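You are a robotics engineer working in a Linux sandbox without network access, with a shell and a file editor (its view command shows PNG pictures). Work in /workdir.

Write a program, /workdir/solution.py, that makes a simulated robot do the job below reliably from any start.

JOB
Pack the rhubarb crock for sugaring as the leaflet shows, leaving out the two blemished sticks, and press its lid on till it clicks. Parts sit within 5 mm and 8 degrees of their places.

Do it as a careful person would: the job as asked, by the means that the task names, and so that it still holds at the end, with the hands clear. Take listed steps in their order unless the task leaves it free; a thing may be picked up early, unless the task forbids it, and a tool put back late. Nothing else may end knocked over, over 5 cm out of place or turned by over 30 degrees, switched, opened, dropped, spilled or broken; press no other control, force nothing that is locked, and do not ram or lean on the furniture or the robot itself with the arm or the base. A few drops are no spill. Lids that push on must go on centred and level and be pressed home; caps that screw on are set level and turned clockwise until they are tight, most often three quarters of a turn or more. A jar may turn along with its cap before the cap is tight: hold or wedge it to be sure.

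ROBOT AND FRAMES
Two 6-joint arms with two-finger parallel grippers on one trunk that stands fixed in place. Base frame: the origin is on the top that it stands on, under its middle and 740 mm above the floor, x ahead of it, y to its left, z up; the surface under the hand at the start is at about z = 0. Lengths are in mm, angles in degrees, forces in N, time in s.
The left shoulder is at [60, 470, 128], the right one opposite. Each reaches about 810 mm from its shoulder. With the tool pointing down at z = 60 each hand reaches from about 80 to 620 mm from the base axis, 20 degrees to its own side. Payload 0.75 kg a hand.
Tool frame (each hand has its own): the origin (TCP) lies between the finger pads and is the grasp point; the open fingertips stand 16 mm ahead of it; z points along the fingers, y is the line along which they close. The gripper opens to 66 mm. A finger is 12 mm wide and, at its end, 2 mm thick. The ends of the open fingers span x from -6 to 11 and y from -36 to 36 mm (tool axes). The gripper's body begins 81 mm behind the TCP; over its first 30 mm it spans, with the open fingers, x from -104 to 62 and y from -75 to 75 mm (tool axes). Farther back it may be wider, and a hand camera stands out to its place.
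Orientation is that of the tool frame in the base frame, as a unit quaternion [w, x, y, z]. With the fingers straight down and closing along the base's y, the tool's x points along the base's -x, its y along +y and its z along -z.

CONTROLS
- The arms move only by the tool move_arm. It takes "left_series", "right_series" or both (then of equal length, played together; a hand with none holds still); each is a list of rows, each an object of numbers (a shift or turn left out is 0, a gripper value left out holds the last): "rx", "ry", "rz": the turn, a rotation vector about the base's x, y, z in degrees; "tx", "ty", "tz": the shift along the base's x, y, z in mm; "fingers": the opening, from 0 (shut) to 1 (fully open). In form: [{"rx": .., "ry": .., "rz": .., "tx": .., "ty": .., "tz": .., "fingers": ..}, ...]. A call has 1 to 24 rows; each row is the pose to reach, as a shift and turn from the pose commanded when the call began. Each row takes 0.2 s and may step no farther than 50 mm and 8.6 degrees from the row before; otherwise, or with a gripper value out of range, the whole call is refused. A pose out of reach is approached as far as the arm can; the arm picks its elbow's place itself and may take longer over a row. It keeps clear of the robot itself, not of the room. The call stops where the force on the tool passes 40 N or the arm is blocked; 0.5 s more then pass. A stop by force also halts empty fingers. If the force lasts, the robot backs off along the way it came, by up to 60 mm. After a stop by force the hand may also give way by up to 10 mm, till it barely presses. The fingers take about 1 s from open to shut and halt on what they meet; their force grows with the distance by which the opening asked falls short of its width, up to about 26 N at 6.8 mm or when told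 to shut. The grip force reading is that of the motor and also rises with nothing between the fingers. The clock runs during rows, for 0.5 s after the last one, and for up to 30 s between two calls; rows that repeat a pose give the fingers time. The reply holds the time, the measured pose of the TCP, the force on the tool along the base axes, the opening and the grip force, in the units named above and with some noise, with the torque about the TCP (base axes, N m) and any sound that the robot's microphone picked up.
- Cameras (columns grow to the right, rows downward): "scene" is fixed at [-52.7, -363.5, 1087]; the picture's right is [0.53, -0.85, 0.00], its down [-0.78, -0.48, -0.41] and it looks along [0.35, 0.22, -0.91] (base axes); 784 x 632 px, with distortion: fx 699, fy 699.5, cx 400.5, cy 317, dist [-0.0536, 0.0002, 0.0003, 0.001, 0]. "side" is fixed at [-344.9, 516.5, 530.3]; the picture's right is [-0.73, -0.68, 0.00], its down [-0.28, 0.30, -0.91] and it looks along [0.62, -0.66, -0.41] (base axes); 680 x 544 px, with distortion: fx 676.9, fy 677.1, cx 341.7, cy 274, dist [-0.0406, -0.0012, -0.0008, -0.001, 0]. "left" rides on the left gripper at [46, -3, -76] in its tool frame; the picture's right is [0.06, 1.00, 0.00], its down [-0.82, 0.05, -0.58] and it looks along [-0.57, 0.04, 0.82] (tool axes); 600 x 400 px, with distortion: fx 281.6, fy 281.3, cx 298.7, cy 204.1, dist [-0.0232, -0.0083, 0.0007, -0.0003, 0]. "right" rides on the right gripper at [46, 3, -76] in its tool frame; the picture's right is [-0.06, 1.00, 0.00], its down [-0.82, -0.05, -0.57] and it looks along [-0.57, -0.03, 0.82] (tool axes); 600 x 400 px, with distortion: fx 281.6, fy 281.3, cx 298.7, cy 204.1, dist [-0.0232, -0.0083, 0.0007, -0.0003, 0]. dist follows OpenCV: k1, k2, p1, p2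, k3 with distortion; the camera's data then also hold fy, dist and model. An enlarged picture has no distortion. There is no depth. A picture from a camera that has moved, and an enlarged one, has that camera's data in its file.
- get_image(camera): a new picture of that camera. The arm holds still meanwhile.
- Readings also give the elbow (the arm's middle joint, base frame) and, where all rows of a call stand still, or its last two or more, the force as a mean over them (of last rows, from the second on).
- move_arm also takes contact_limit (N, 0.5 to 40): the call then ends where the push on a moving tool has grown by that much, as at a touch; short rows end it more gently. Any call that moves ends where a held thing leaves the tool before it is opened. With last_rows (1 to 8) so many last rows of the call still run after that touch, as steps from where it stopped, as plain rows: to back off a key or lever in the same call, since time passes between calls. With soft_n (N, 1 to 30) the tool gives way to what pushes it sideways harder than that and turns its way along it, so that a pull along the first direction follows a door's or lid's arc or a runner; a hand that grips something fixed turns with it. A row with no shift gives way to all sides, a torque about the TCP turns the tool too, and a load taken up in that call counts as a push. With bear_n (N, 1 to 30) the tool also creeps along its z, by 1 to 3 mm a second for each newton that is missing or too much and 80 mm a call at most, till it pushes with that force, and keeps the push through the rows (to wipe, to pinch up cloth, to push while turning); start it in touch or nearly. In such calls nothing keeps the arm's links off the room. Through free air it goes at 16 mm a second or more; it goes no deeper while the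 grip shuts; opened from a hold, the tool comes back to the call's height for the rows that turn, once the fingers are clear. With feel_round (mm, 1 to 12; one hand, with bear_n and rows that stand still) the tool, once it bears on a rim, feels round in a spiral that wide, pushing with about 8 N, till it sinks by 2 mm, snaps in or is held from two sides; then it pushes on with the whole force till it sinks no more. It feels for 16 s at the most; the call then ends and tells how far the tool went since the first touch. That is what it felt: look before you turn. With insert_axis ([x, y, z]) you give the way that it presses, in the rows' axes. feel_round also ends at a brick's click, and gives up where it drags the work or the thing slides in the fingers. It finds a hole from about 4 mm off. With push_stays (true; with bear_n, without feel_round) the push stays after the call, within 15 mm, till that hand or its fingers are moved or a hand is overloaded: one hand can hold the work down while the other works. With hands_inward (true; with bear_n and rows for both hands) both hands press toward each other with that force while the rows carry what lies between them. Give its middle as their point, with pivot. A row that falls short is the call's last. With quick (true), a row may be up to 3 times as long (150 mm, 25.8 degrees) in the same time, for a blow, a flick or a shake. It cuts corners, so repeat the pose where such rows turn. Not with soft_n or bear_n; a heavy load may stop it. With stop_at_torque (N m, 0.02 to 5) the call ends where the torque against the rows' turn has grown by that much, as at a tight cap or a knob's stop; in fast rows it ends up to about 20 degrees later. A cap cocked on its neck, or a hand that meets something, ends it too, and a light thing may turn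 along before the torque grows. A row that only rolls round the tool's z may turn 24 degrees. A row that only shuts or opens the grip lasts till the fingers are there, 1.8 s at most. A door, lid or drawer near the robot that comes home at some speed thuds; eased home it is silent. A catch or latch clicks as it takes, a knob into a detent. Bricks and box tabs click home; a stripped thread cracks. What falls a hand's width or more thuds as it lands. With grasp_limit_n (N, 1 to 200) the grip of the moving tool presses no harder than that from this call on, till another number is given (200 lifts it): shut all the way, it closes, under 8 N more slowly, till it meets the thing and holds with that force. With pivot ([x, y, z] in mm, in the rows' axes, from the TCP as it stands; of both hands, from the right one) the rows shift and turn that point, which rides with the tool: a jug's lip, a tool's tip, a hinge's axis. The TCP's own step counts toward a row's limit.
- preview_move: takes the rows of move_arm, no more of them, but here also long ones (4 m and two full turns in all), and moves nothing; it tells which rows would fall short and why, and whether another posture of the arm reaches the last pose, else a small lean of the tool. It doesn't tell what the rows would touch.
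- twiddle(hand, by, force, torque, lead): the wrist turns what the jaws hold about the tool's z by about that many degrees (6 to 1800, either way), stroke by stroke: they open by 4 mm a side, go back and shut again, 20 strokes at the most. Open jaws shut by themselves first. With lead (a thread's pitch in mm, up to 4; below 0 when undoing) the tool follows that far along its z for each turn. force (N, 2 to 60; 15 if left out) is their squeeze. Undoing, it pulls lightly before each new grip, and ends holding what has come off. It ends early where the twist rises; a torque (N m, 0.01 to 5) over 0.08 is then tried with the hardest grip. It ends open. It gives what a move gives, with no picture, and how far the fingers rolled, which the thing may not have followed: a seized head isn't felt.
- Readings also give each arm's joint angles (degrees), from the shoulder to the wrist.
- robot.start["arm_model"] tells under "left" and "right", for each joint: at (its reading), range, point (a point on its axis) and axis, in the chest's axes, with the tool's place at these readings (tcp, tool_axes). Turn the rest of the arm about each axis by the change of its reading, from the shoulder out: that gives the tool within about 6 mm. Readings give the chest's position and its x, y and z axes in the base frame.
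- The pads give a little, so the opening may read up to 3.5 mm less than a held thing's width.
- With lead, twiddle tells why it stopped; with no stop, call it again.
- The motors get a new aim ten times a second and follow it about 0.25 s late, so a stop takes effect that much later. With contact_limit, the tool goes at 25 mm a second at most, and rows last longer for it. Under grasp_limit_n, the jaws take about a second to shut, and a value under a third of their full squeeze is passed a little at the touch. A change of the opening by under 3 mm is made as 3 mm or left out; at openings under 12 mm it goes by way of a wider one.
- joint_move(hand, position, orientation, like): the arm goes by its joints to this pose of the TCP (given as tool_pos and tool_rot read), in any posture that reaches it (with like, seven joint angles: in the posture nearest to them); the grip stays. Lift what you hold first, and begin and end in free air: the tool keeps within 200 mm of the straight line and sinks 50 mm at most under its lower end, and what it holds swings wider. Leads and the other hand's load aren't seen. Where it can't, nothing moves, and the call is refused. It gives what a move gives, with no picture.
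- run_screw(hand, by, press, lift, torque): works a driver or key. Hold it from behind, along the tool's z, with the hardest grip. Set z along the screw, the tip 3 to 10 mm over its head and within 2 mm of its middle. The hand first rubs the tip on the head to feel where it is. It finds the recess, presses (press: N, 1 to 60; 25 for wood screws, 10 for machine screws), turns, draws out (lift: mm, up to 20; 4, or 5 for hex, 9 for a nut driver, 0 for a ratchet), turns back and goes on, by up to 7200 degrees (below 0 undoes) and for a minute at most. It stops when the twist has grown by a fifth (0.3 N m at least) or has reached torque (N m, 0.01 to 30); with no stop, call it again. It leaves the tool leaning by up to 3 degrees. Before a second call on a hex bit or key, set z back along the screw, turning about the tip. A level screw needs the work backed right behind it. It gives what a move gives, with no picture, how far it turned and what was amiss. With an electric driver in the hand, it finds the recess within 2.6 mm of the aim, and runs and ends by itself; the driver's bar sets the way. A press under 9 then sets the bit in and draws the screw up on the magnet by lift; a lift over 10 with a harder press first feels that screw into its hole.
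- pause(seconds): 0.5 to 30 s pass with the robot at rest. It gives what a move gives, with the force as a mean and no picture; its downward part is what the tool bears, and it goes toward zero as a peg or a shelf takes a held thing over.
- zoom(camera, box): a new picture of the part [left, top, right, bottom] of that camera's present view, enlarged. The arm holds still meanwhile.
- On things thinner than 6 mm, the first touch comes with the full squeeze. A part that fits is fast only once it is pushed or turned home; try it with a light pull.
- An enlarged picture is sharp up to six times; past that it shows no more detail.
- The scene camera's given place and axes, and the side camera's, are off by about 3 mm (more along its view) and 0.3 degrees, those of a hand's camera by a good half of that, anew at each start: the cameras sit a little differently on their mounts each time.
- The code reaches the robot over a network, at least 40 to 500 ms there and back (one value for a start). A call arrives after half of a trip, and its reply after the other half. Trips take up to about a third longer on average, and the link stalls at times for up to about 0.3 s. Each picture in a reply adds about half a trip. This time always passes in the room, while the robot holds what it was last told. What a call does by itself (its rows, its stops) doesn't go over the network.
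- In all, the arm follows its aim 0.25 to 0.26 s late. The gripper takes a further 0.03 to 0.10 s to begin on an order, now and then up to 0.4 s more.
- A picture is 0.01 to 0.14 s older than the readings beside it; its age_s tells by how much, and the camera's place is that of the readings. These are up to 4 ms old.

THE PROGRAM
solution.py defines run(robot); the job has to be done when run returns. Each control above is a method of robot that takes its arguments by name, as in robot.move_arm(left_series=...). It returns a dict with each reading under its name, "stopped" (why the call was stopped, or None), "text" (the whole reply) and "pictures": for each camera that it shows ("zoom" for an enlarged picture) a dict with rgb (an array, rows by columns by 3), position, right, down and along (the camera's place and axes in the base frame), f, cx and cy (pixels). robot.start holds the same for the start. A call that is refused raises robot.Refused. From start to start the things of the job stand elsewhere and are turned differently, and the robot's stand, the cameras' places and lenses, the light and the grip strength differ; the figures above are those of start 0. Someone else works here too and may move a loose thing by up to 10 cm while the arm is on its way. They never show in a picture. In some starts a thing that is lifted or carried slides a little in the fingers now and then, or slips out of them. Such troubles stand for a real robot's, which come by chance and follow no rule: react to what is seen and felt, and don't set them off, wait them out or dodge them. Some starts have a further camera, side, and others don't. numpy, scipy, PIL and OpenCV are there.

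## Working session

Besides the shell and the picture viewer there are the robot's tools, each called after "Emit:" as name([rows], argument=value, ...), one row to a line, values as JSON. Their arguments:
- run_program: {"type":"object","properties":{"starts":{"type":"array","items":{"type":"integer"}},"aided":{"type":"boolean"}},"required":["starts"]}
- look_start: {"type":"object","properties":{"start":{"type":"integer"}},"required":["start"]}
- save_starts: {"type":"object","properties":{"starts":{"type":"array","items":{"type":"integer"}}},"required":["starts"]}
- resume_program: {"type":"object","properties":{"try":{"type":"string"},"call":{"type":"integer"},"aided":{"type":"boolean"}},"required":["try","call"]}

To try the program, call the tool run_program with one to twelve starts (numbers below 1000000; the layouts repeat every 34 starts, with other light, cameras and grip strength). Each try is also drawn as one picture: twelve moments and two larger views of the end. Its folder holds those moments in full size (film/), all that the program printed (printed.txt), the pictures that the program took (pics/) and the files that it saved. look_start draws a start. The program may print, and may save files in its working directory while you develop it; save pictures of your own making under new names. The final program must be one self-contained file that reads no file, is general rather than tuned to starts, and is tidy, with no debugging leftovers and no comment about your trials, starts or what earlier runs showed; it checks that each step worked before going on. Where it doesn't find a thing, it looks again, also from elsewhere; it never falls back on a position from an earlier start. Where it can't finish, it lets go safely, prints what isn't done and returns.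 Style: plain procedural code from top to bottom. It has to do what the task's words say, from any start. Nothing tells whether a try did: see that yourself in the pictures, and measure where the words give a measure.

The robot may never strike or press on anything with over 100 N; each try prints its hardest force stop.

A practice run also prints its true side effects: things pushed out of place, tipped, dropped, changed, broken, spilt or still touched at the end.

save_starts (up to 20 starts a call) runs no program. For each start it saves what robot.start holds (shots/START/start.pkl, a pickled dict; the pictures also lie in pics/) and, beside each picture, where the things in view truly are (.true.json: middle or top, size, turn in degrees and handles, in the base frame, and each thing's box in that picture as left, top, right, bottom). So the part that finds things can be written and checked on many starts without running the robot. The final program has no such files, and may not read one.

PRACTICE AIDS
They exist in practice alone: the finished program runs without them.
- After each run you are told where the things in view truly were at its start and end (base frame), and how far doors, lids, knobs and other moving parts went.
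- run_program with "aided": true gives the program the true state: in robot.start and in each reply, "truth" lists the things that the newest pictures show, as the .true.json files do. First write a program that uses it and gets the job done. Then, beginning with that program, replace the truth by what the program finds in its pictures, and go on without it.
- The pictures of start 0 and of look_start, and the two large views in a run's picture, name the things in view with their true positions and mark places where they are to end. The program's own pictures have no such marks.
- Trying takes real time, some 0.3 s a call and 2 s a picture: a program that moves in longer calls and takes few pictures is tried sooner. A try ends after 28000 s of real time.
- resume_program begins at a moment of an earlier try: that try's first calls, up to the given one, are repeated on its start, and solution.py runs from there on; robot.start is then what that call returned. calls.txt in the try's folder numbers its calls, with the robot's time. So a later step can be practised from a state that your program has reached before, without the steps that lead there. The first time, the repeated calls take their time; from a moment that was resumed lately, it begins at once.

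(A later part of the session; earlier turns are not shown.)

```bash
cd /workdir && cat src/50_pics.py src/55_body.py
```

```text
# ---------------------------------------------------------------- pictures

def camera_pose(picture):
    axes = np.c_[picture['right'], picture['down'], picture['along']]
    return frame(Rotation.from_matrix(axes).as_matrix(), picture['position'])


def cast_of(picture):
    """A camera's colour cast, judged by the bench top: the bluest thing that it sees."""
    logs = np.log(cv2.blur(np.ascontiguousarray(picture['rgb']), (7, 7)).reshape(-1, 3) + 5.0)
    logs = logs[logs[:, 1] > 4.3]
    top = logs[logs[:, 2] - logs[:, 0] > np.percentile(logs[:, 2] - logs[:, 0], 85)]
    return np.median(top - top[:, 1:2], 0) - (-0.12, 0, 0.08)


def view_of(picture, name, arm=None):
    """An undistorted picture with its camera's true pose and its colour measures."""
    lens = np.array([[picture['f'], 0, picture['cx']],
                     [0, picture.get('fy', picture['f']), picture['cy']], [0, 0, 1]])
    rgb = np.ascontiguousarray(picture['rgb'])
    if picture.get('dist') is not None:
        rgb = cv2.undistort(rgb, lens, np.array(picture['dist'], float))
    view = SimpleNamespace(rgb=rgb.astype(np.float32), lens=lens, pose=camera_pose(picture), arm=arm,
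                           clear=np.ones(rgb.shape[:2], np.uint8))
    soft = np.log(cv2.GaussianBlur(view.rgb, (0, 0), 0.8) + 5) - W.casts[name].astype(np.float32)
    view.red, view.blue, view.light = soft[..., 0] - soft[..., 1], soft[..., 2] - soft[..., 1], soft[..., 1]
    if not arm:
        view.pose = W.scene_error @ view.pose
    else:
        view.joints = joints_for(arm, view.pose @ inverse(arm.mount))
        place_camera(view)
        for side in (-1, 1):
            hide(view, carry(view.tool, finger_corners(side, width(arm) - 2)))
    return view


def place_camera(view):
    view.tool = tool_at(view.arm, view.joints, view.arm.error)
    view.pose = view.tool @ camera_mount(view.arm, view.arm.error)


def project(view, points, camera=None):
    seen = carry(inverse(view.pose if camera is None else camera), points) @ view.lens.T
    return seen[..., :2] / np.maximum(seen[..., 2:], 1.0)


def hide(view, points):
    """Marks the part of the picture that a convex thing covers."""
    cv2.fillConvexPoly(view.clear, cv2.convexHull(np.clip(project(view, points), -2e4, 2e4).astype(np.int32)), 0)


def look(arm=None, points=None):
    """A picture from an arm's camera, enlarged on the points if they are given, or of the scene."""
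    name = arm.name if arm else 'scene'
    if points is None:
        return view_of(W.robot.get_image(camera=name)['pictures'][name], name, arm)
    first = W.robot.start['pictures'][name]
    seen = carry(inverse(tool_pose(arm) @ camera_mount(arm, arm.error)), points)
    pixels = seen[:, :2] / np.maximum(seen[:, 2:], 1.0) * first['f'] + (first['cx'], first['cy'])
    size = np.array(first['rgb'].shape[1::-1])
    low, high = np.clip(pixels.min(0), 0, size), np.clip(pixels.max(0), 0, size)
    span = size * np.clip(((high - low) / size).max(), 1 / 6, 0.98)
    corner = np.clip((low + high - span) / 2, 0, size - span)
    box = [int(v) for v in np.r_[corner, corner + span]]
    return view_of(W.robot.zoom(camera=name, box=box)['pictures']['zoom'], name, arm)


def sample(image, pixels):
    pixels = np.asarray(pixels, np.float32)
    return cv2.remap(image, pixels[..., 0], pixels[..., 1], cv2.INTER_LINEAR)


def greyish(view):
    """The pixels that may show the bench top, bare or through glass."""
    return ((np.abs(view.red + 0.1) < 0.14) & (np.abs(view.blue - 0.05) < 0.16) & (view.red - view.blue < 0.05)
            & (view.light > 3.8) & (view.rgb.min(2) < 215)).astype(np.uint8)


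def colour(view, kind):
    """The pixels that have the colour of a kind of part."""
    red, blue = view.red, view.blue
    if kind == 'stick':
        mask = red > 0.1 if view.arm else red - 0.25 * blue > 0.42
    elif kind == 'cut':
        mask = red > 0.7
    elif kind == 'weight':
        mask = (red - blue > 0.25) & (red > 0.0) & (red < 0.45)
    elif kind in ('grid', 'stem'):
        mask = (red - blue > -0.02) & (red < 0.3) & (blue > -0.35) & (view.light > 4.3) | (view.rgb.min(2) > 215)
    elif kind == 'crock':
        size = 2 * int(25 * view.lens[0, 0] / view.pose[2, 3]) + 1
        grey = cv2.erode(greyish(view), np.ones((5, 5), np.uint8)) > 0
        bench = cv2.dilate(np.where(grey, cv2.blur(blue, (5, 5)), -1), np.ones((size, size), np.uint8))
        mask = grey & (bench - blue > 0.045)
    else:
        mask = (blue < -0.35) & (red < -0.08)
    return cv2.GaussianBlur(mask.astype(np.float32), (0, 0), 0.7)


# ---------------------------------------------------------------- fitting shapes to pictures

HALF_SECTION = np.array([(9.3, -9), (10, -3), (10, 0.6), (8, 3.3), (7.8, 6.1), (6.7, 7), (5, 6.7), (2.7, 8.1)])
STICK_SECTION = np.vstack([HALF_SECTION, (0, 9), HALF_SECTION[::-1] * (-1, 1), (-5, -9), (0, -8.3), (5, -9)])
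HOLES = np.array([(i * GRID_PITCH, j * GRID_PITCH, GRID_THICK)
                  for i in range(-3, 4) for j in range(-3, 4) if i or j])
LEVEL = np.array([50.0, 50.0, 0, 0, 0, 30.0])


def plate_edges(kind, eye):
    """Points on a plate's silhouette as seen from the eye, and the edges' directions there.
    Of the crock these are its rim; of the lid the sides that its dome does not hide, and its knob."""
    length, breadth, radius, height = PRISMS[kind][0]
    edges = [round_edges(KNOB_RADIUS, KNOB_FOOT, KNOB_TOP - 0.5, eye)] if kind == 'lid' else []
    for k in range(4):
        side = turn(z=90 * k)
        out, half = ((length, breadth) if k % 2 == 0 else (breadth, length))
        z = 0.0 if eye @ side[:3, 0] > out / 2 and kind != 'crock' else height
        along = np.linspace(-1, 1, 24) * (half / 2 - radius - 3)
        if kind != 'lid' or eye @ side[:3, 0] > 0:
            edges.append((carry(side, np.c_[np.full(24, out / 2), along, np.full(24, z)]), np.tile(side[:3, 1], (24, 1))))
    return map(np.vstack, zip(*edges))


def round_edges(radius, low, high, eye):
    """The same for an upright cylinder."""
    angles = np.radians(np.arange(0, 360, 10))
    out = np.c_[np.cos(angles), np.sin(angles)]
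    return np.c_[radius * out, np.where(out @ eye[:2] > radius, low, high)], np.c_[-out[:, 1], out[:, 0], 0 * angles]


def stem_edges(eye):
    """The same for the tip of the grid's stem."""
    points, ways = round_edges(STEM_RADIUS, 0, STEM_SHOULDER, eye)
    back = eye[:2] / np.linalg.norm(eye[:2])
    flanks = [(-side * STEM_RADIUS * back[1], side * STEM_RADIUS * back[0], STEM_SHOULDER - down)
              for side in (1, -1) for down in range(1, 9)]
    far = points[:, 2] > 0
    return np.vstack([points[far], flanks]), np.vstack([ways[far], np.repeat([(0, 0, 1), (0, 0, -1)], 8, 0)])


def stick_edges(eye, cut):
    """The same for a stick, which lies along its x axis, or for the border of its skin at a cut face in view."""
    sight = STICK_SECTION - eye[1:]
    bearing = np.arctan2(sight @ (eye[2], -eye[1]), sight @ -eye[1:])
    first, last, count = bearing.argmin(), bearing.argmax(), len(STICK_SECTION)
    along = np.linspace(-1, 1, 0 if cut else 20) * (STICK_LENGTH / 2 - 3)
    points = [(x, *STICK_SECTION[k]) for k in (first, last) for x in along]
    ways = [(way, 0, 0) for way in (1, -1) for _ in along]
    for end in (np.sign(eye[0]),) if cut else (-1, 1):
        near = cut or eye[0] * end < STICK_LENGTH / 2
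        start, stop = (last, first) if near else (first, last)
        for k in range(start, start + (stop - start) % count):
            a, b = STICK_SECTION[k % count], STICK_SECTION[(k + 1) % count]
            if abs(bearing[k % count] - bearing[(k + 1) % count]) * np.linalg.norm(eye[1:]) > 0.7:
                points += [(end * STICK_LENGTH / 2, *(a + s * (b - a))) for s in (0.3, 0.7)]
                ways += [(0, *((a - b) / np.linalg.norm(a - b) * end * (1 if near else -1)))] * 2
    return np.array(points), np.array(ways)


def edge_normals(view, pose, points, ways):
    """The points' pixels, the outward normals there, and the pixels to a millimetre."""
    world = carry(pose, points)
    pixels = project(view, world)
    along = project(view, carry(pose, points + ways)) - pixels
    along /= np.linalg.norm(along, axis=1, keepdims=True) + 1e-9
    depth = (world - view.pose[:3, 3]) @ view.pose[:3, 2]
    return pixels, np.c_[-along[:, 1], along[:, 0]], view.lens[0, 0] / np.maximum(depth, 1.0)


def mask_border(mask, rays):
    """On each ray, the step out of the mask that is nearest to the ray's middle."""
    inside = sample(mask, rays)
    leaves = (inside[:, :-1] >= 0.5) & (inside[:, 1:] < 0.5)
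    return np.where(leaves, np.abs(np.arange(60) - 29.5), np.inf).argmin(1) + 0.5, leaves.any(1)


def colour_border(view, rays):
    """On each ray, the place where the colour is halfway between those of its ends."""
    colours = sample(view.rgb, rays)
    outer = colours[:, -10:].mean(1, keepdims=True)
    step = colours[:, :10].mean(1, keepdims=True) - outer
    size = (step ** 2).sum(2)
    return np.clip(((colours - outer) * step).sum(2) / (size + 1e-6), 0, 1).sum(1) - 0.5, size[:, 0] > 12 ** 2


def glass_border(view, rays, reach):
    """On each ray, the steepest step from greenish glass out to the bluer bench top."""
    way = (rays[:, -1:] - rays[:, :1]) / (2 * reach)
    bench, rise = np.where(greyish(view), view.blue, -1), 0
    for aside in (-1.5, -0.5, 0.5, 1.5):
        deep, inner, outer = (rays + out * way + aside * way[..., ::-1] * (1, -1) for out in (-2.8, -1.0, 1.0))
        beyond = sample(bench, outer)
        step = beyond - (sample(view.blue, deep) + sample(view.blue, inner)) / 2
        rise += step * ((beyond > beyond.max(1, keepdims=True) - 0.05) & (step < 0.3)) / 4
    rise *= np.abs(np.arange(61) - rise.argmax(1)[:, None]) < 45 / reach
    crest = np.maximum(rise - 0.6 * rise.max(1, keepdims=True), 0) + 1e-9
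    return crest @ np.arange(61) / crest.sum(1), rise.max(1) > 0.035


def trace_edges(view, kind, pose, reach, mask=None):
    """Finds a part's border within reach mm of its expected silhouette, by its mask if one is given."""
    eye = carry(inverse(pose), view.pose[:3, 3])
    points, ways = (stick_edges(eye, kind == 'cut') if kind in ('stick', 'cut') else
                    stem_edges(eye) if kind == 'stem' else plate_edges(kind, eye))
    pixels, normals, scale = edge_normals(view, pose, points, ways)
    span = np.maximum(reach * scale, 3)
    rays = pixels[:, None] + (np.linspace(-1, 1, 61) * span[:, None])[..., None] * normals[:, None]
    at, found = (glass_border(view, rays, reach) if kind == 'crock' else
                 colour_border(view, rays) if mask is None else mask_border(mask, rays))
    met = pixels + ((at / 30 - 1) * span)[:, None] * normals
    clear = view.clear.astype(np.float32)
    found &= (sample(clear, met[:, None] + np.outer(scale, (-1.3, 1.3))[..., None] * normals[:, None]) > 0.99).all(1)
    return SimpleNamespace(view=view, points=points[found], pixels=met[found], normals=normals[found], scale=scale[found],
                           expected=max(sample(clear, pixels[None]).sum(), 0.4 * len(points)))


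def find_holes(view, pose):
    """Matches the grid's holes to the dark dots in the picture."""
    pixels, _, scale = edge_normals(view, pose, HOLES, np.tile([1.0, 0, 0], (len(HOLES), 1)))
    size = 2 * int(3.5 * scale.max()) + 3
    around = cv2.morphologyEx(view.light, cv2.MORPH_CLOSE, np.ones((size, size), np.uint8))
    _, _, boxes, middles = cv2.connectedComponentsWithStats((around - view.light > 0.3).astype(np.uint8))
    area = boxes[:, 4] / np.median(scale) ** 2
    middles = middles[(area > 3) & (area < 22) & (boxes[:, 4] > 0.55 * boxes[:, 2] * boxes[:, 3])]
    middles = np.vstack([middles, [-1e3, -1e3]])
    distance = np.linalg.norm(pixels[:, None] - middles, axis=2)
    found = (distance.min(1) < 4 * scale) & (sample(view.clear, pixels[None])[0] > 0)
    return SimpleNamespace(view=view, points=np.repeat(HOLES[found], 2, 0),
                           pixels=np.repeat(middles[distance.argmin(1)][found], 2, 0),
                           normals=np.tile(np.eye(2), (found.sum(), 1)),
                           scale=np.repeat(scale[found], 2), expected=2 * len(HOLES))


def misfit(sighting, pose, camera=None):
    """How far, in mm, each matched point lies from where the pose puts it."""
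    pixels = project(sighting.view, carry(pose, sighting.points), camera)
    return ((pixels - sighting.pixels) * sighting.normals).sum(1) / sighting.scale


def solve_pose(sightings, guess, freedom, noise, swell=0.0):
    """The best pose near the guess. Freedom is the spread of its six shifts and turns, swell that of its width."""
    def moved(x):
        return guess @ nudged(np.eye(4), x[:6] * freedom)

    def residuals(x):
        return np.concatenate([misfit(s, moved(x) * (1, 1 + x[6] * swell, 1, 1)) / noise for s in sightings] + [x])

    return moved(least_squares(residuals, np.zeros(7), loss='soft_l1', max_nfev=30).x)


def agreement(sightings, pose, tolerance):
    """The share of the expected outline that is seen where the pose puts it."""
    return (sum((1 / (1 + (misfit(s, pose) / np.maximum(tolerance, 1 / s.scale)) ** 2)).sum() for s in sightings)
            / sum(s.expected for s in sightings))


def fit_part(views, kind, guess, freedom=LEVEL, reach=8.0):
    """Refines a part's pose from its outline. The answer holds the pose, the share of the
    outline that agrees with it, and the matched points."""
    masks = [colour(view, kind) for view in views]
    fit, swell = SimpleNamespace(pose=guess, share=0.0, sightings=[]), 0.05 * (kind == 'stick')
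    for gate in (reach, *np.geomspace(reach, 2.5, 3 if reach < 25 else 5)):
        fit.sightings = [trace_edges(view, kind, fit.pose, gate, mask) for view, mask in zip(views, masks)]
        if min(len(s.points) for s in fit.sightings) < (6 if kind == 'cut' else 12):
            return fit
        fit.pose = solve_pose(fit.sightings, guess, freedom, max(gate / 8, 0.4), swell)
    fit.share = agreement(fit.sightings, fit.pose, 0.3 if kind == 'cut' else 1.0)
    for _ in range(0 if kind in ('crock', 'cut') else 2):
        fine = [find_holes(view, fit.pose) if kind == 'grid' else trace_edges(view, kind, fit.pose, 1.3) for view in views]
        if min(len(s.points) for s in fine) >= 24:
            fit.sightings, fit.pose = fine, solve_pose(fine, guess, freedom, 0.25, swell)
    return fit


def fit_stick(views, guess, rolls, freedom, reach):
    """The same for a stick that lies rolled by about one of these angles. The pose leaves out the roll."""
    fit = max((fit_part(views, 'stick', guess @ turn(x=roll), freedom, reach) for roll in rolls), key=lambda fit: fit.share)
    up = fit.pose[:3, :3].T @ guess[:3, 2]
    fit.pose = fit.pose @ turn(x=-np.degrees(np.arctan2(up[1], up[2])))
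    return fit


def bulge_of(view, pose):
    """How much a stick's top bulges, by the outline of its far end; not a number if that is hidden."""
    eye = carry(inverse(pose), view.pose[:3, 3]) - (0, 0, 7)
    along = -np.sign(eye[0]) * (STICK_LENGTH / 2 + np.linspace(-15, 15, 61))
    lanes = [[(x, y, 7) for x in along] for y in (-1, 0, 1, -7.5, -6.5, -5.5, 5.5, 6.5, 7.5)]
    at, found = mask_border(colour(view, 'stick'), project(view, carry(pose, lanes)))
    heights = np.where(found, at / 2, np.nan) * eye[2] / abs(along[30] - eye[0])
    return heights[:3].mean() - heights[3:].mean()


def calibrate(arm):
    """Fits the arm's errors, and the places of the parts that it saw, to all its sightings."""
    marks = list({id(s.mark): s.mark for s in arm.sightings}.values())
    count = len(ERROR_SPREAD)
    spread = np.concatenate([ERROR_SPREAD] + [mark.freedom for mark in marks])

    def poses(x):
        steps = (x * spread)[count:].reshape(-1, 6)
        return {id(mark): nudged(mark.guess, step) for mark, step in zip(marks, steps)}

    def residuals(x):
        error, placed, out = x[:count] * ERROR_SPREAD, poses(x), [x]
        mount = camera_mount(arm, error)
        for s in arm.sightings:
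            miss = misfit(s, placed[id(s.mark)], tool_at(arm, s.view.joints, error) @ mount)
            out.append(miss / np.sqrt(1 + np.abs(miss) / s.noise) / s.noise * np.sqrt(12 / len(miss)))
        return np.concatenate(out)

    start = np.r_[arm.error / ERROR_SPREAD, np.zeros(6 * len(marks))]
    x = least_squares(residuals, start, method='lm', max_nfev=12 * len(start)).x
    arm.error = x[:count] * ERROR_SPREAD
    for mark in marks:
        mark.pose = poses(x)[id(mark)]
    for s in arm.sightings:
        place_camera(s.view)


# ---------------------------------------------------------------- room for the hand

FINGER_X = 2.3
# Up a finger from its tip: height, half width, and the inner and outer face's setback.
FINGER_PROFILE = np.array([(0, 6, 0, 2), (30, 18, 2, 15), (45, 24, 3.5, 21), (60, 31, 4.5, 25), (76, 34, 5, 27)])
# The rail, its bracket, the camera and the wrist as boxes in tool axes.
HAND_BOXES = [((-45, -78, -120), (45, 78, -80)), ((-110, -25, -140), (-40, 25, -80)),
              ((35, -15, -95), (64, 15, -65)), ((-45, -40, -230), (45, 40, -120))]
# The tool in a grip's frame, which lies between the fingertips with z up and the camera behind.
HAND = shift(FINGER_X, 0, TIP) @ DOWN


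def finger_corners(side, opening):
    return np.array([(FINGER_X + end * half, side * (opening / 2 + back), TIP - height)
                     for height, half, *backs in FINGER_PROFILE for back in backs for end in (-1, 1)])


def box_points(low, high, spacing):
    axes = [np.linspace(a, b, int((b - a) / spacing) + 2) for a, b in zip(low, high)]
    points = np.stack(np.meshgrid(*axes), -1).reshape(-1, 3)
    return points[((points == low) | (points == high)).any(1)]


@lru_cache
def hand_points(opening):
    """Points all over the hand, in tool axes."""
    points = [box_points(low, high, 22) for low, high in HAND_BOXES]
    for height in np.r_[0:20:4, 20:77:8]:
        half, *backs = (np.interp(height, FINGER_PROFILE[:, 0], FINGER_PROFILE[:, k]) for k in (1, 2, 3))
        points += [[(FINGER_X + across * half, side * (opening / 2 + back), TIP - height)]
                   for across in (-1, -0.5, 0, 0.5, 1) for back in backs for side in (-1, 1)]
    return np.vstack(points)


def part_points(kind):
    """Points all over a part's main body, in its own frame."""
    length, breadth, _, height = PRISMS[kind][0]
    return box_points((-length / 2, -breadth / 2, -height * (kind == 'stick')), (length / 2, breadth / 2, height), 12)


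def distance_to(part, points):
    """Each point's distance from the part; below zero inside it."""
    def outside(excess):
        return np.linalg.norm(np.maximum(excess, 0), axis=1) + np.minimum(excess.max(1), 0)

    local = carry(inverse(part.pose), points)
    return np.min([outside(np.c_[outside(np.abs(local[:, :2]) - (length / 2 - radius, breadth / 2 - radius)) - radius,
                                 local[:, 2] - height])
                   for length, breadth, radius, height in PRISMS[part.kind]], 0)


def clearance(points, *ignored):
    """The least distance from the points to the known things, up to 60 mm."""
    least = 60.0
    for part in W.parts:
        reach = max(np.hypot(*prism[:2]) / 2 + prism[3] for prism in PRISMS[part.kind]) + 60
        near = points[np.linalg.norm(points - part.pose[:3, 3], axis=1) < reach]
        if len(near) and not any(part is other for other in ignored):
            least = min(least, distance_to(part, near).min())
    return least


def room_at(arm, pose, opening=FULL_OPENING):
    """The clearance of the hand and its load; far below zero where the arm cannot get there."""
    if joint_room(arm, pose) < 0:
        return -100.0
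    points = hand_points(round(opening))
    if arm.load:
        points = np.vstack([points, carry(arm.load.held, part_points(arm.load.kind))])
    points = carry(pose, points)
    return min(clearance(points, arm.load), points[:, 2].min())


def new_part(kind, pose):
    part = SimpleNamespace(kind=kind, pose=pose, held=None, home=pose, roll=0, failed=[])
    W.parts.append(part)
    return part


def parts_of(kind):
    return [part for part in W.parts if part.kind == kind]


def the(kind):
    return parts_of(kind)[0]


def forget(part):
    W.parts = [other for other in W.parts if other is not part]


def resting(x, y, yaw):
    """The pose of a stick that lies at that place on the table, the board or the board's edge."""
    flat, along = upright(x, y, 0, yaw), np.linspace(-0.5, 0.5, 49) * STICK_LENGTH
    floor = np.zeros(len(along))
    for board in parts_of('board'):
        floor[distance_to(board, carry(flat, np.outer(along, (1, 0, 0)))) < 0] = BOARD_THICK
    slopes = np.linspace(-0.16, 0.16, 65)
    heights = (floor - slopes[:, None] * along).max(1)
    best = (heights + 0.1 * np.abs(slopes)).argmin()
    return shift(z=heights[best] + STICK_HEIGHT / 2) @ flat @ turn(y=-np.degrees(slopes[best]))
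```

```bash
cd /workdir && cat src/60_plan.py src/70_find.py
```

```text
# ---------------------------------------------------------------- planning

TRAVEL_HEIGHT = 175.0
# A stick for the crock is held this far from its middle, where the hand fits between
# the stem and the wall, with the fingertips this far below its axis.
END_GRIP, GRIP_DEPTH = 31.7, 5.5
# To turn a stick over, the hand leans by this much as it takes it and as it lays it down.
TURN_PITCH = 30.0
# For each kind of part: the height of the fingertips on it, the width that they close on,
# and how far behind and above the grip the hand looks at it.
GRIPS = {'stick': (-GRIP_DEPTH, STICK_WIDTH, END_GRIP, 70), 'grid': (45, 2 * STEM_RADIUS, 35, 65),
         'weight': (7, 2 * HUB_RADIUS, 35, 85), 'lid': (46, 2 * KNOB_RADIUS, 50, 75)}


def drawn_in(arm, pose, radius=1e3):
    """The pose at travel height, as near to the shoulder as that needs."""
    p = polar(arm, pose)
    p[1:3] = min(p[1], radius), max(p[2], TRAVEL_HEIGHT)
    while p[1] > 300 and joint_room(arm, from_polar(arm, p)) < 8:
        p[1] -= 10
    return from_polar(arm, p)


def travel(arm, goal, opening=None):
    """Goes through free air to the goal by the shortest of a few routes that is clear."""
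    start, span = tool_pose(arm), max(width(arm), opening or 0)
    wanted = min(30, room_at(arm, start, span), room_at(arm, goal, span)) - 3
    raised, inner = ([drawn_in(arm, pose, radius) for pose in (start, goal)] for radius in (1e3, 300))
    best = None
    for stops in ([], raised[:1], raised[1:], raised, [raised[0], inner[0], raised[1]],
                  [raised[0], inner[1], raised[1]], [raised[0], *inner, raised[1]]):
        route = [pose for a, b in zip([start] + stops, stops + [goal]) for pose in arc(arm, a, b)]
        room = min(room_at(arm, pose, span) for pose in route)
        if best is None or room > best[0]:
            best = room, route
        if room >= wanted:
            break
    stopped = follow(arm, best[1], opening)
    if stopped or apart(tool_pose(arm), goal) > 15:
        raise Trouble(f'the {arm.name} arm was stopped on its way ({stopped})')


def park(arm, bearing=20.0):
    """Swings the arm outward, clear of the work."""
    goal = from_polar(arm, [bearing * np.sign(arm.shoulder[1]), 260, 300, 0, 0, 0])
    if apart(tool_pose(arm), goal) > 20:
        travel(arm, goal, FULL_OPENING)


def make_way(arm):
    """Parks the other arm, unless it stands well aside."""
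    other = W.left if arm is W.right else W.right
    if abs(tool_pose(other)[1, 3]) < 530:
        park(other)


def viewpoint(arm, target, heading, height):
    """A pose that shows the target from that far above, leaning as reach demands; or None."""
    outward = polar(arm, shift(*target) @ DOWN)[0]
    for lean in (0, 8, -8, 16, -16, 24, 32, 40):
        pose = (upright(*target, outward) @ turn(y=-lean) @ turn(z=heading - outward)
                @ shift(46 - 0.33 * height, 0, height - 76) @ DOWN)
        if joint_room(arm, pose) > 6 and room_at(arm, pose) > 20:
            return pose
    return None


def look_pose(part, grip):
    """Where the hand looks at a part before it goes down to the grip."""
    behind, above = GRIPS[part.kind][2:]
    return part.pose @ grip @ shift(-behind - grip[0, 3] * np.sign(grip[0, 0]), 0, above) @ HAND


def purpose_of(stick):
    """What the right hand takes a stick for: the crock, or to turn it flat side down."""
    return 'turn' if stick.roll else 'crock'


def grip_choices(kind, purpose):
    """Grips in the part's frame with their openings, each with a price, the cheapest first."""
    height, size = GRIPS[kind][:2]
    if kind != 'stick':
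        choices = [(abs(wrap(yaw - 45, 90)) / 10 + abs(pitch) / 2, yaw, 0, pitch, 0, size + 20)
                   for yaw in range(0, 360, 15) for pitch in (0, -8, 8, -16, 16)]
    elif purpose:
        choices = [((38 - opening) / 4, yaw, -END_GRIP, 0 if purpose == 'crock' else -TURN_PITCH, 0, opening)
                   for yaw in (0, 180) for opening in (38, 31)]
    else:
        choices = [(abs(along + 12) / 20 + abs(pitch) / 10 + abs(roll) / 4 + (38 - opening) / 4, yaw, along, pitch, roll, opening)
                   for yaw in (0, 180) for along in (-42, -32, -16, 0, 16, 32, 42) for opening in (38, 31, 27)
                   for pitch in (-32, -24, -16, -8, 0, 8, 16, 24, 32) for roll in (-21, -14, -7, 0, 7, 14, 21)]
    return [(price, turn(z=yaw) @ shift(along, 0, height + (abs(pitch) + abs(roll)) / 12 * (kind == 'stick'))
             @ turn(x=roll) @ turn(y=pitch), opening)
            for price, yaw, along, pitch, roll, opening in sorted(choices)]


def rate_grip(arm, part, grip, opening):
    """The room round a grip, and a price for want of room and reach."""
    pose, above = part.pose @ grip @ HAND, look_pose(part, grip)
    reach = min(joint_room(arm, pose), joint_room(arm, above))
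    if reach < 3:
        return -100.0, np.inf
    points = carry(pose, hand_points(opening))
    room = min(clearance(points, part, the('board')), distance_to(the('board'), points).min() + 2.5,
               points[:, 2].min() + 3, room_at(arm, above) - 8)
    body = min(distance_to(other, points).min() for other in W.parts if other.kind in FIXTURES)
    failures = sum(arm is other.arm and np.abs(gap(grip, other.pose)).max() < 10 for other in part.failed)
    return room, (1.5 * max(0, 6 - room) + max(0, 14 - body) + 0.15 * max(0, 20 - reach)
                  + abs(polar(arm, pose)[5]) / 200 + 6 * failures)


def best_grip(arm, part, purpose=None):
    """The grip with the best balance of room, reach and uprightness, or None."""
    best = None
    for price, grip, opening in grip_choices(part.kind, purpose):
        if best and price >= best.price:
            break
        room, extra = rate_grip(arm, part, grip, opening)
        if room > (3 if purpose == 'crock' else -2) and (not best or price + extra < best.price):
            best = SimpleNamespace(arm=arm, pose=grip, opening=opening, price=price + extra, room=room, purpose=purpose)
    return best


def on_level(points):
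    """Whether the points lie all over the board or all beside it."""
    edge = distance_to(the('board'), points * (1, 1, 0) - (0, 0, 20))
    return (edge < -3).all() or (edge > 6).all()


def spots(arm, stride):
    """Poses on the bench in the right arm's reach, the handiest first."""
    poses = [upright(x, y, 0, yaw) for x, y, yaw in product(range(110, 460, stride), range(-420, 130, stride), range(0, 360, 30))]
    return sorted(poses, key=lambda pose: apart(pose, shift(250, -20)) + abs(polar(arm, pose @ DOWN)[5]) / 3)


def free_spot(arm, stick):
    """A level place where the arm can lay its stick and the right hand can take it on; else its old place."""
    others = [stick, the('board')]
    for margin, flat in product((16, 8, 4), spots(arm, 15)):
        points = carry(flat, part_points('stick'))
        if not on_level(points) or clearance(points, *others) < margin:
            continue
        spot = SimpleNamespace(kind='stick', pose=resting(*flat[:2, 3], yaw_of(flat)), failed=[])
        tool = spot.pose @ inverse(stick.held)
        if min(joint_room(arm, tool), joint_room(arm, shift(z=60) @ tool)) < 8:
            continue
        if clearance(carry(tool, hand_points(38)), *others) < margin / 2:
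            continue
        grip = best_grip(W.right, spot, purpose_of(stick))
        if grip and grip.price < 48 / margin:
            return spot.pose
    note('NO FREE SPOT')
    return stick.home


def plan_turn(arm, stick):
    """A free place to stand the held stick on its far end, and the hand's path over its top to
    a grip from the stick's round side. Returns the path and the stick's pose."""
    height = -GRIP_DEPTH + TURN_PITCH / 12
    grips = [shift(-END_GRIP, 0, height) @ turn(y=-TURN_PITCH) @ turn(z=yaw) for yaw in (180, 0)]
    for flat, grip in product(spots(arm, 30), grips):
        foot = carry(flat, outline(40, 40, 10, 0))
        if not on_level(foot) or clearance(foot, stick, the('board')) < 15:
            continue
        floor = BOARD_THICK * (distance_to(the('board'), foot)[0] < 0)
        standing = shift(z=floor + STICK_LENGTH / 2) @ flat @ turn(y=90)
        turned = standing @ turn(x=stick.roll)
        first, last = standing @ inverse(stick.held), turned @ grip @ HAND
        overs = [shift(*carry(standing, (-END_GRIP, 0, 0))) @ turn(z=yaw_of(tool @ turn(z=90)) - 90) @ HAND for tool in (first, last)]
        if min(joint_room(arm, shift(z=z) @ pose) for pose in [first, last] + overs for z in (0, 60)) < 10:
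            continue
        path = [first] + line(first, overs[0]) + line(*overs) + line(overs[1], last)
        points = np.vstack([carry(pose, hand_points(50)) for pose in path])
        if min(joint_room(arm, pose) for pose in path) > 10 and min(clearance(points, stick), points[:, 2].min()) > 12:
            return path, turned
    raise Trouble('there is no free place to turn a stick over')
# ---------------------------------------------------------------- finding things

# The bench in plan, as a picture whose columns run along x and whose rows run along y.
PLAN_STEP, PLAN_SIZE = 2.0, (360, 720)
PLAN = shift(-40, -740) @ np.diag([PLAN_STEP, PLAN_STEP, 1, 1])
# For each kind of part: the height at which its outline is sought, how wide a band inside the
# outline has its colour, how far outside that colour has ended, and the least match that counts.
SOUGHT = {'board': (8, 10, 1, 0.5), 'weight': (3, 8, 1, 0.65), 'grid': (5, 8, 1, 0.65), 'lid': (8, 5, 1, 0.5),
          'crock': (45, 7, 8, 0.42), 'stick': (12, 11, 1, 0.55)}


def plan_of(view, mask, z):
    """A mask as seen from straight above, for things at the level z; one half where nothing is seen."""
    warp = view.lens @ (inverse(view.pose) @ shift(z=z) @ PLAN)[:3, [0, 1, 3]]
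    columns, rows = np.meshgrid(*map(np.arange, PLAN_SIZE))
    ahead = warp[2, 0] * columns + warp[2, 1] * rows + warp[2, 2] > 1
    plan = cv2.warpPerspective((mask - 0.5) * view.clear, warp, PLAN_SIZE, flags=cv2.INTER_LINEAR | cv2.WARP_INVERSE_MAP)
    return (plan * ahead + 0.5).astype(np.float32)


def search(view, kind):
    """The places, the likeliest first, where a part's outline matches a patch of its colour."""
    (length, breadth), (z, band, fringe, least) = PRISMS[kind][0][:2], SOUGHT[kind]
    plan = plan_of(view, colour(view, kind), z)
    half = int((np.hypot(length, breadth) / 2 + 10) / PLAN_STEP)
    cells = np.dstack(np.meshgrid(*[np.arange(-half, half + 1) * PLAN_STEP] * 2))
    yaws, scores = np.arange(0, 90 if length == breadth else 180, 3), []
    for yaw in yaws:
        beyond = (np.abs(cells @ turn(z=yaw)[:2, :2]) - (length / 2, breadth / 2)).max(2)
        inner, outer = (beyond < 0) & (beyond > -band), (beyond > fringe) & (beyond < fringe + 6)
        scores.append(cv2.filter2D(plan, -1, inner / inner.sum() - outer / outer.sum()))
    score, best, places = np.max(scores, 0), np.argmax(scores, 0), []
    while score.max() > least:
        row, column = np.unravel_index(score.argmax(), score.shape)
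        pose = upright(*carry(PLAN, (column, row, 0)), yaws[best[row, column]])
        red, blue = shade_of(view, shift(z=z) @ pose)
        places.append(SimpleNamespace(kind=kind, pose=pose, view=view, match=score.max(), red=red, blue=blue))
        taken = carry(np.linalg.inv(PLAN) @ pose, outline(1.5 * length, 1.5 * breadth, 1, 0))
        cv2.fillConvexPoly(score, taken[:, :2].round().astype(np.int32), 0)
    return places


def shade_of(view, pose):
    """The median colour measures along a part's middle line."""
    pixels = project(view, carry(pose, box_points((-40, -4, 2), (40, 4, 3), 3)))[None]
    return np.median(sample(view.red, pixels)), np.median(sample(view.blue, pixels))


def is_sound(red, blue):
    """Sound sticks are crimson, blemished ones brown."""
    return red > 0.4 and blue > -0.22 * red


def find_leaflets(view):
    """The poses of the leaflets, which lean back from a foot that faces the robot."""
    paper = (plan_of(view, colour(view, 'grid'), 0) > 0.75).astype(np.uint8)
    _, labels, boxes, _ = cv2.connectedComponentsWithStats(cv2.morphologyEx(paper, cv2.MORPH_OPEN, np.ones((2, 2), np.uint8)))
    for label in np.flatnonzero((boxes[:, 0] * PLAN_STEP > 380) & (boxes[:, 3] * PLAN_STEP > 150)):
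        rows = np.flatnonzero((labels == label).any(1))
        x, y, _ = carry(PLAN, np.c_[(labels[rows] == label).argmax(1), rows, 0 * rows]).T
        slope, offset = siegelslopes(x, y)
        foot = y[np.abs(x - offset - slope * y) < 5]
        if abs(slope) < 0.5 and np.ptp(foot) > 100:
            half = PRISMS['leaflet'][0][1] / 2 - 5
            middle = max(foot.min() + half, foot.max() - half, key=abs)
            yield upright(offset + slope * middle, middle, 0, -np.degrees(np.arctan(slope))) @ turn(y=30) @ shift(10)


def overviews():
    """Pictures of the bench: with both arms swung aside, and then from other stands."""
    for arm in (W.left, W.right):
        park(arm, 75)
    yield look()
    for arm, bearing in ((W.right, -25), (W.left, -25), (W.right, -70), (W.left, -70), (W.right, 15)):
        park(arm, bearing)
        yield look()
        yield look(arm)
        park(arm, 75)


def adopt(kind, places):
    """Makes the known parts of a kind agree with the places where such parts were seen."""
    known, period = parts_of(kind), 90 if PRISMS[kind][0][0] == PRISMS[kind][0][1] else 180
    for place in places:
        pose = resting(*place.pose[:2, 3], yaw_of(place.pose)) if place.kind == 'stick' else place.pose
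        fit = fit_part([place.view], place.kind, pose, LEVEL, 8)
        pose = fit.pose if fit.share > 0.45 else pose
        same = [part for part in known
                if apart(part.pose, pose) < 9 and abs(wrap(yaw_of(part.pose) - yaw_of(pose), period)) < 8]
        if same:
            known = [part for part in known if part is not same[0]]
        else:
            new_part(kind, aligned(pose, known[0].pose) if kind == 'crock' and known else pose)
    for part in known:
        forget(part)


def sort_out(places):
    """Tells which of the places are the parts that lie on the bench. Returns the kinds that lack one."""
    def among(kind, *others):
        return [place for place in places if place.kind == kind
                and all(distance_to(part, place.pose[None, :3, 3]) > 0 for other in others for part in parts_of(other))]

    for kind, others in (('board', ()), ('crock', ('board',)), ('weight', ('crock',)),
                         ('grid', ('crock', 'weight')), ('lid', ('crock', 'board'))):
        seen = among(kind, *others)
        if kind == 'crock':
            seen = [place for place in seen if all(apart(place.pose, known.pose) < 150 for known in parts_of(kind))]
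        if W.wanted[kind] and (seen or kind != 'crock'):
            adopt(kind, sorted(seen, key=lambda place: place.red - place.blue if kind == 'weight' else place.match)[-1:])
    sticks = among('stick', 'crock', 'weight')
    adopt('stick', [place for place in sticks if is_sound(place.red, place.blue)])
    adopt('blemished', [place for place in sticks if not is_sound(place.red, place.blue)])
    return [kind for kind, count in W.wanted.items() if len(parts_of(kind)) < count]


def survey():
    """Finds the things on the bench, and looks on from elsewhere while any is missing."""
    places = []
    for view in overviews():
        if not parts_of('leaflet') and not view.arm:
            for pose in find_leaflets(view):
                new_part('leaflet', pose)
        for leaflet in parts_of('leaflet'):
            hide(view, carry(leaflet.pose, part_points('leaflet')))
        places += [place for kind in SOUGHT for place in search(view, kind)
                   if not any(other.kind == kind and apart(other.pose, place.pose) < (35 if view.arm else 12)
                              for other in places)]
        missing = sort_out(places)
        note('survey', missing)
        if not missing:
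            return
    raise Trouble('not found on the bench: ' + ', '.join(missing))


def look_at(arm, part, margin=14):
    """An enlarged picture of a part."""
    corners = part_points(part.kind)
    pose = tool_pose(arm) @ part.held if part is arm.load else part.pose
    return look(arm, carry(pose, corners + margin * np.sign(corners) * (1, 1, 0.3)))


def locate(view, kind, pose, freedom):
    """Fits a part that may lie some way from where it is thought to be."""
    fit = fit_part([view], kind, pose, freedom, 10)
    if fit.share > 0.8:
        return fit
    near = [place for place in search(view, kind) if apart(place.pose, pose) < 130]
    guesses = [(shift(z=pose[2, 3]) @ aligned(place.pose, pose, 180 if kind == 'board' else 90), 14) for place in near[:1]]
    guesses += [(pose, 25), (pose, 45)] * (kind == 'board')
    return max([fit] + [fit_part([view], kind, guess, freedom, reach) for guess, reach in guesses], key=lambda fit: fit.share)


def sight(arm, part, stands, slack):
    """Fits the arm's errors to views of a part from several sides and heights. The part's known
    place may be off by the slack. False if the views do not agree."""
    mark = SimpleNamespace(guess=part.pose, pose=part.pose, freedom=np.array([slack, slack, 0, 0, 0, 0.5 + slack / 20]))
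    before, sightings = (arm.error, arm.sightings), []
    for heading, height in stands:
        pose = viewpoint(arm, part.pose[:3, 3], heading, height)
        if pose is None:
            continue
        travel(arm, pose, FULL_OPENING)
        fit = locate(look_at(arm, part, 25 if arm.sightings else 45), part.kind, mark.pose, np.array([50, 50, 10, 4, 4, 30]))
        note('sight', arm.name, part.kind, fit.share, gap(mark.pose, fit.pose))
        if fit.share > 0.45:
            sightings += fit.sightings
            sightings[-1].mark, sightings[-1].noise = mark, 0.15 if part.kind == 'grid' else 0.5
            arm.sightings = before[1] + sightings
            calibrate(arm)
            part.pose = mark.pose
    worst = max([np.median(np.abs(misfit(s, mark.pose))) for s in sightings] + [0])
    note('sighted', len(sightings), worst, gap(mark.guess, mark.pose), arm.error)
    if len(sightings) < len(stands) / 2 or worst > 1.0:
        arm.error, arm.sightings = before
        return False
    return True


def tune(arm):
    """Calibrates an arm. The right one's frame is the standard: the scene camera is set by it,
    and the left arm by the scene camera."""
    kind, slack, stands = (('grid', 12.0, ((0, 245), (110, 225), (-110, 265), (-50, 205), (55, 180))) if arm is W.right else
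                           ('board', 2.5, ((0, 335), (70, 315), (-70, 355), (20, 255))))
    for _ in range(3):
        part, before = the(kind), the(kind).pose
        bearing = polar(arm, before @ DOWN)[0]
        make_way(arm)
        if sight(arm, part, [(bearing + roll, height) for roll, height in stands], slack):
            break
        survey()
    else:
        raise Trouble(f'the {arm.name} arm could not be calibrated')
    if arm is W.right:
        W.scene_error = shift(*gap(before, part.pose)[:2])
        for other in W.parts:
            if other is not part and other.kind not in FIXTURES:
                other.pose = W.scene_error @ other.pose
```

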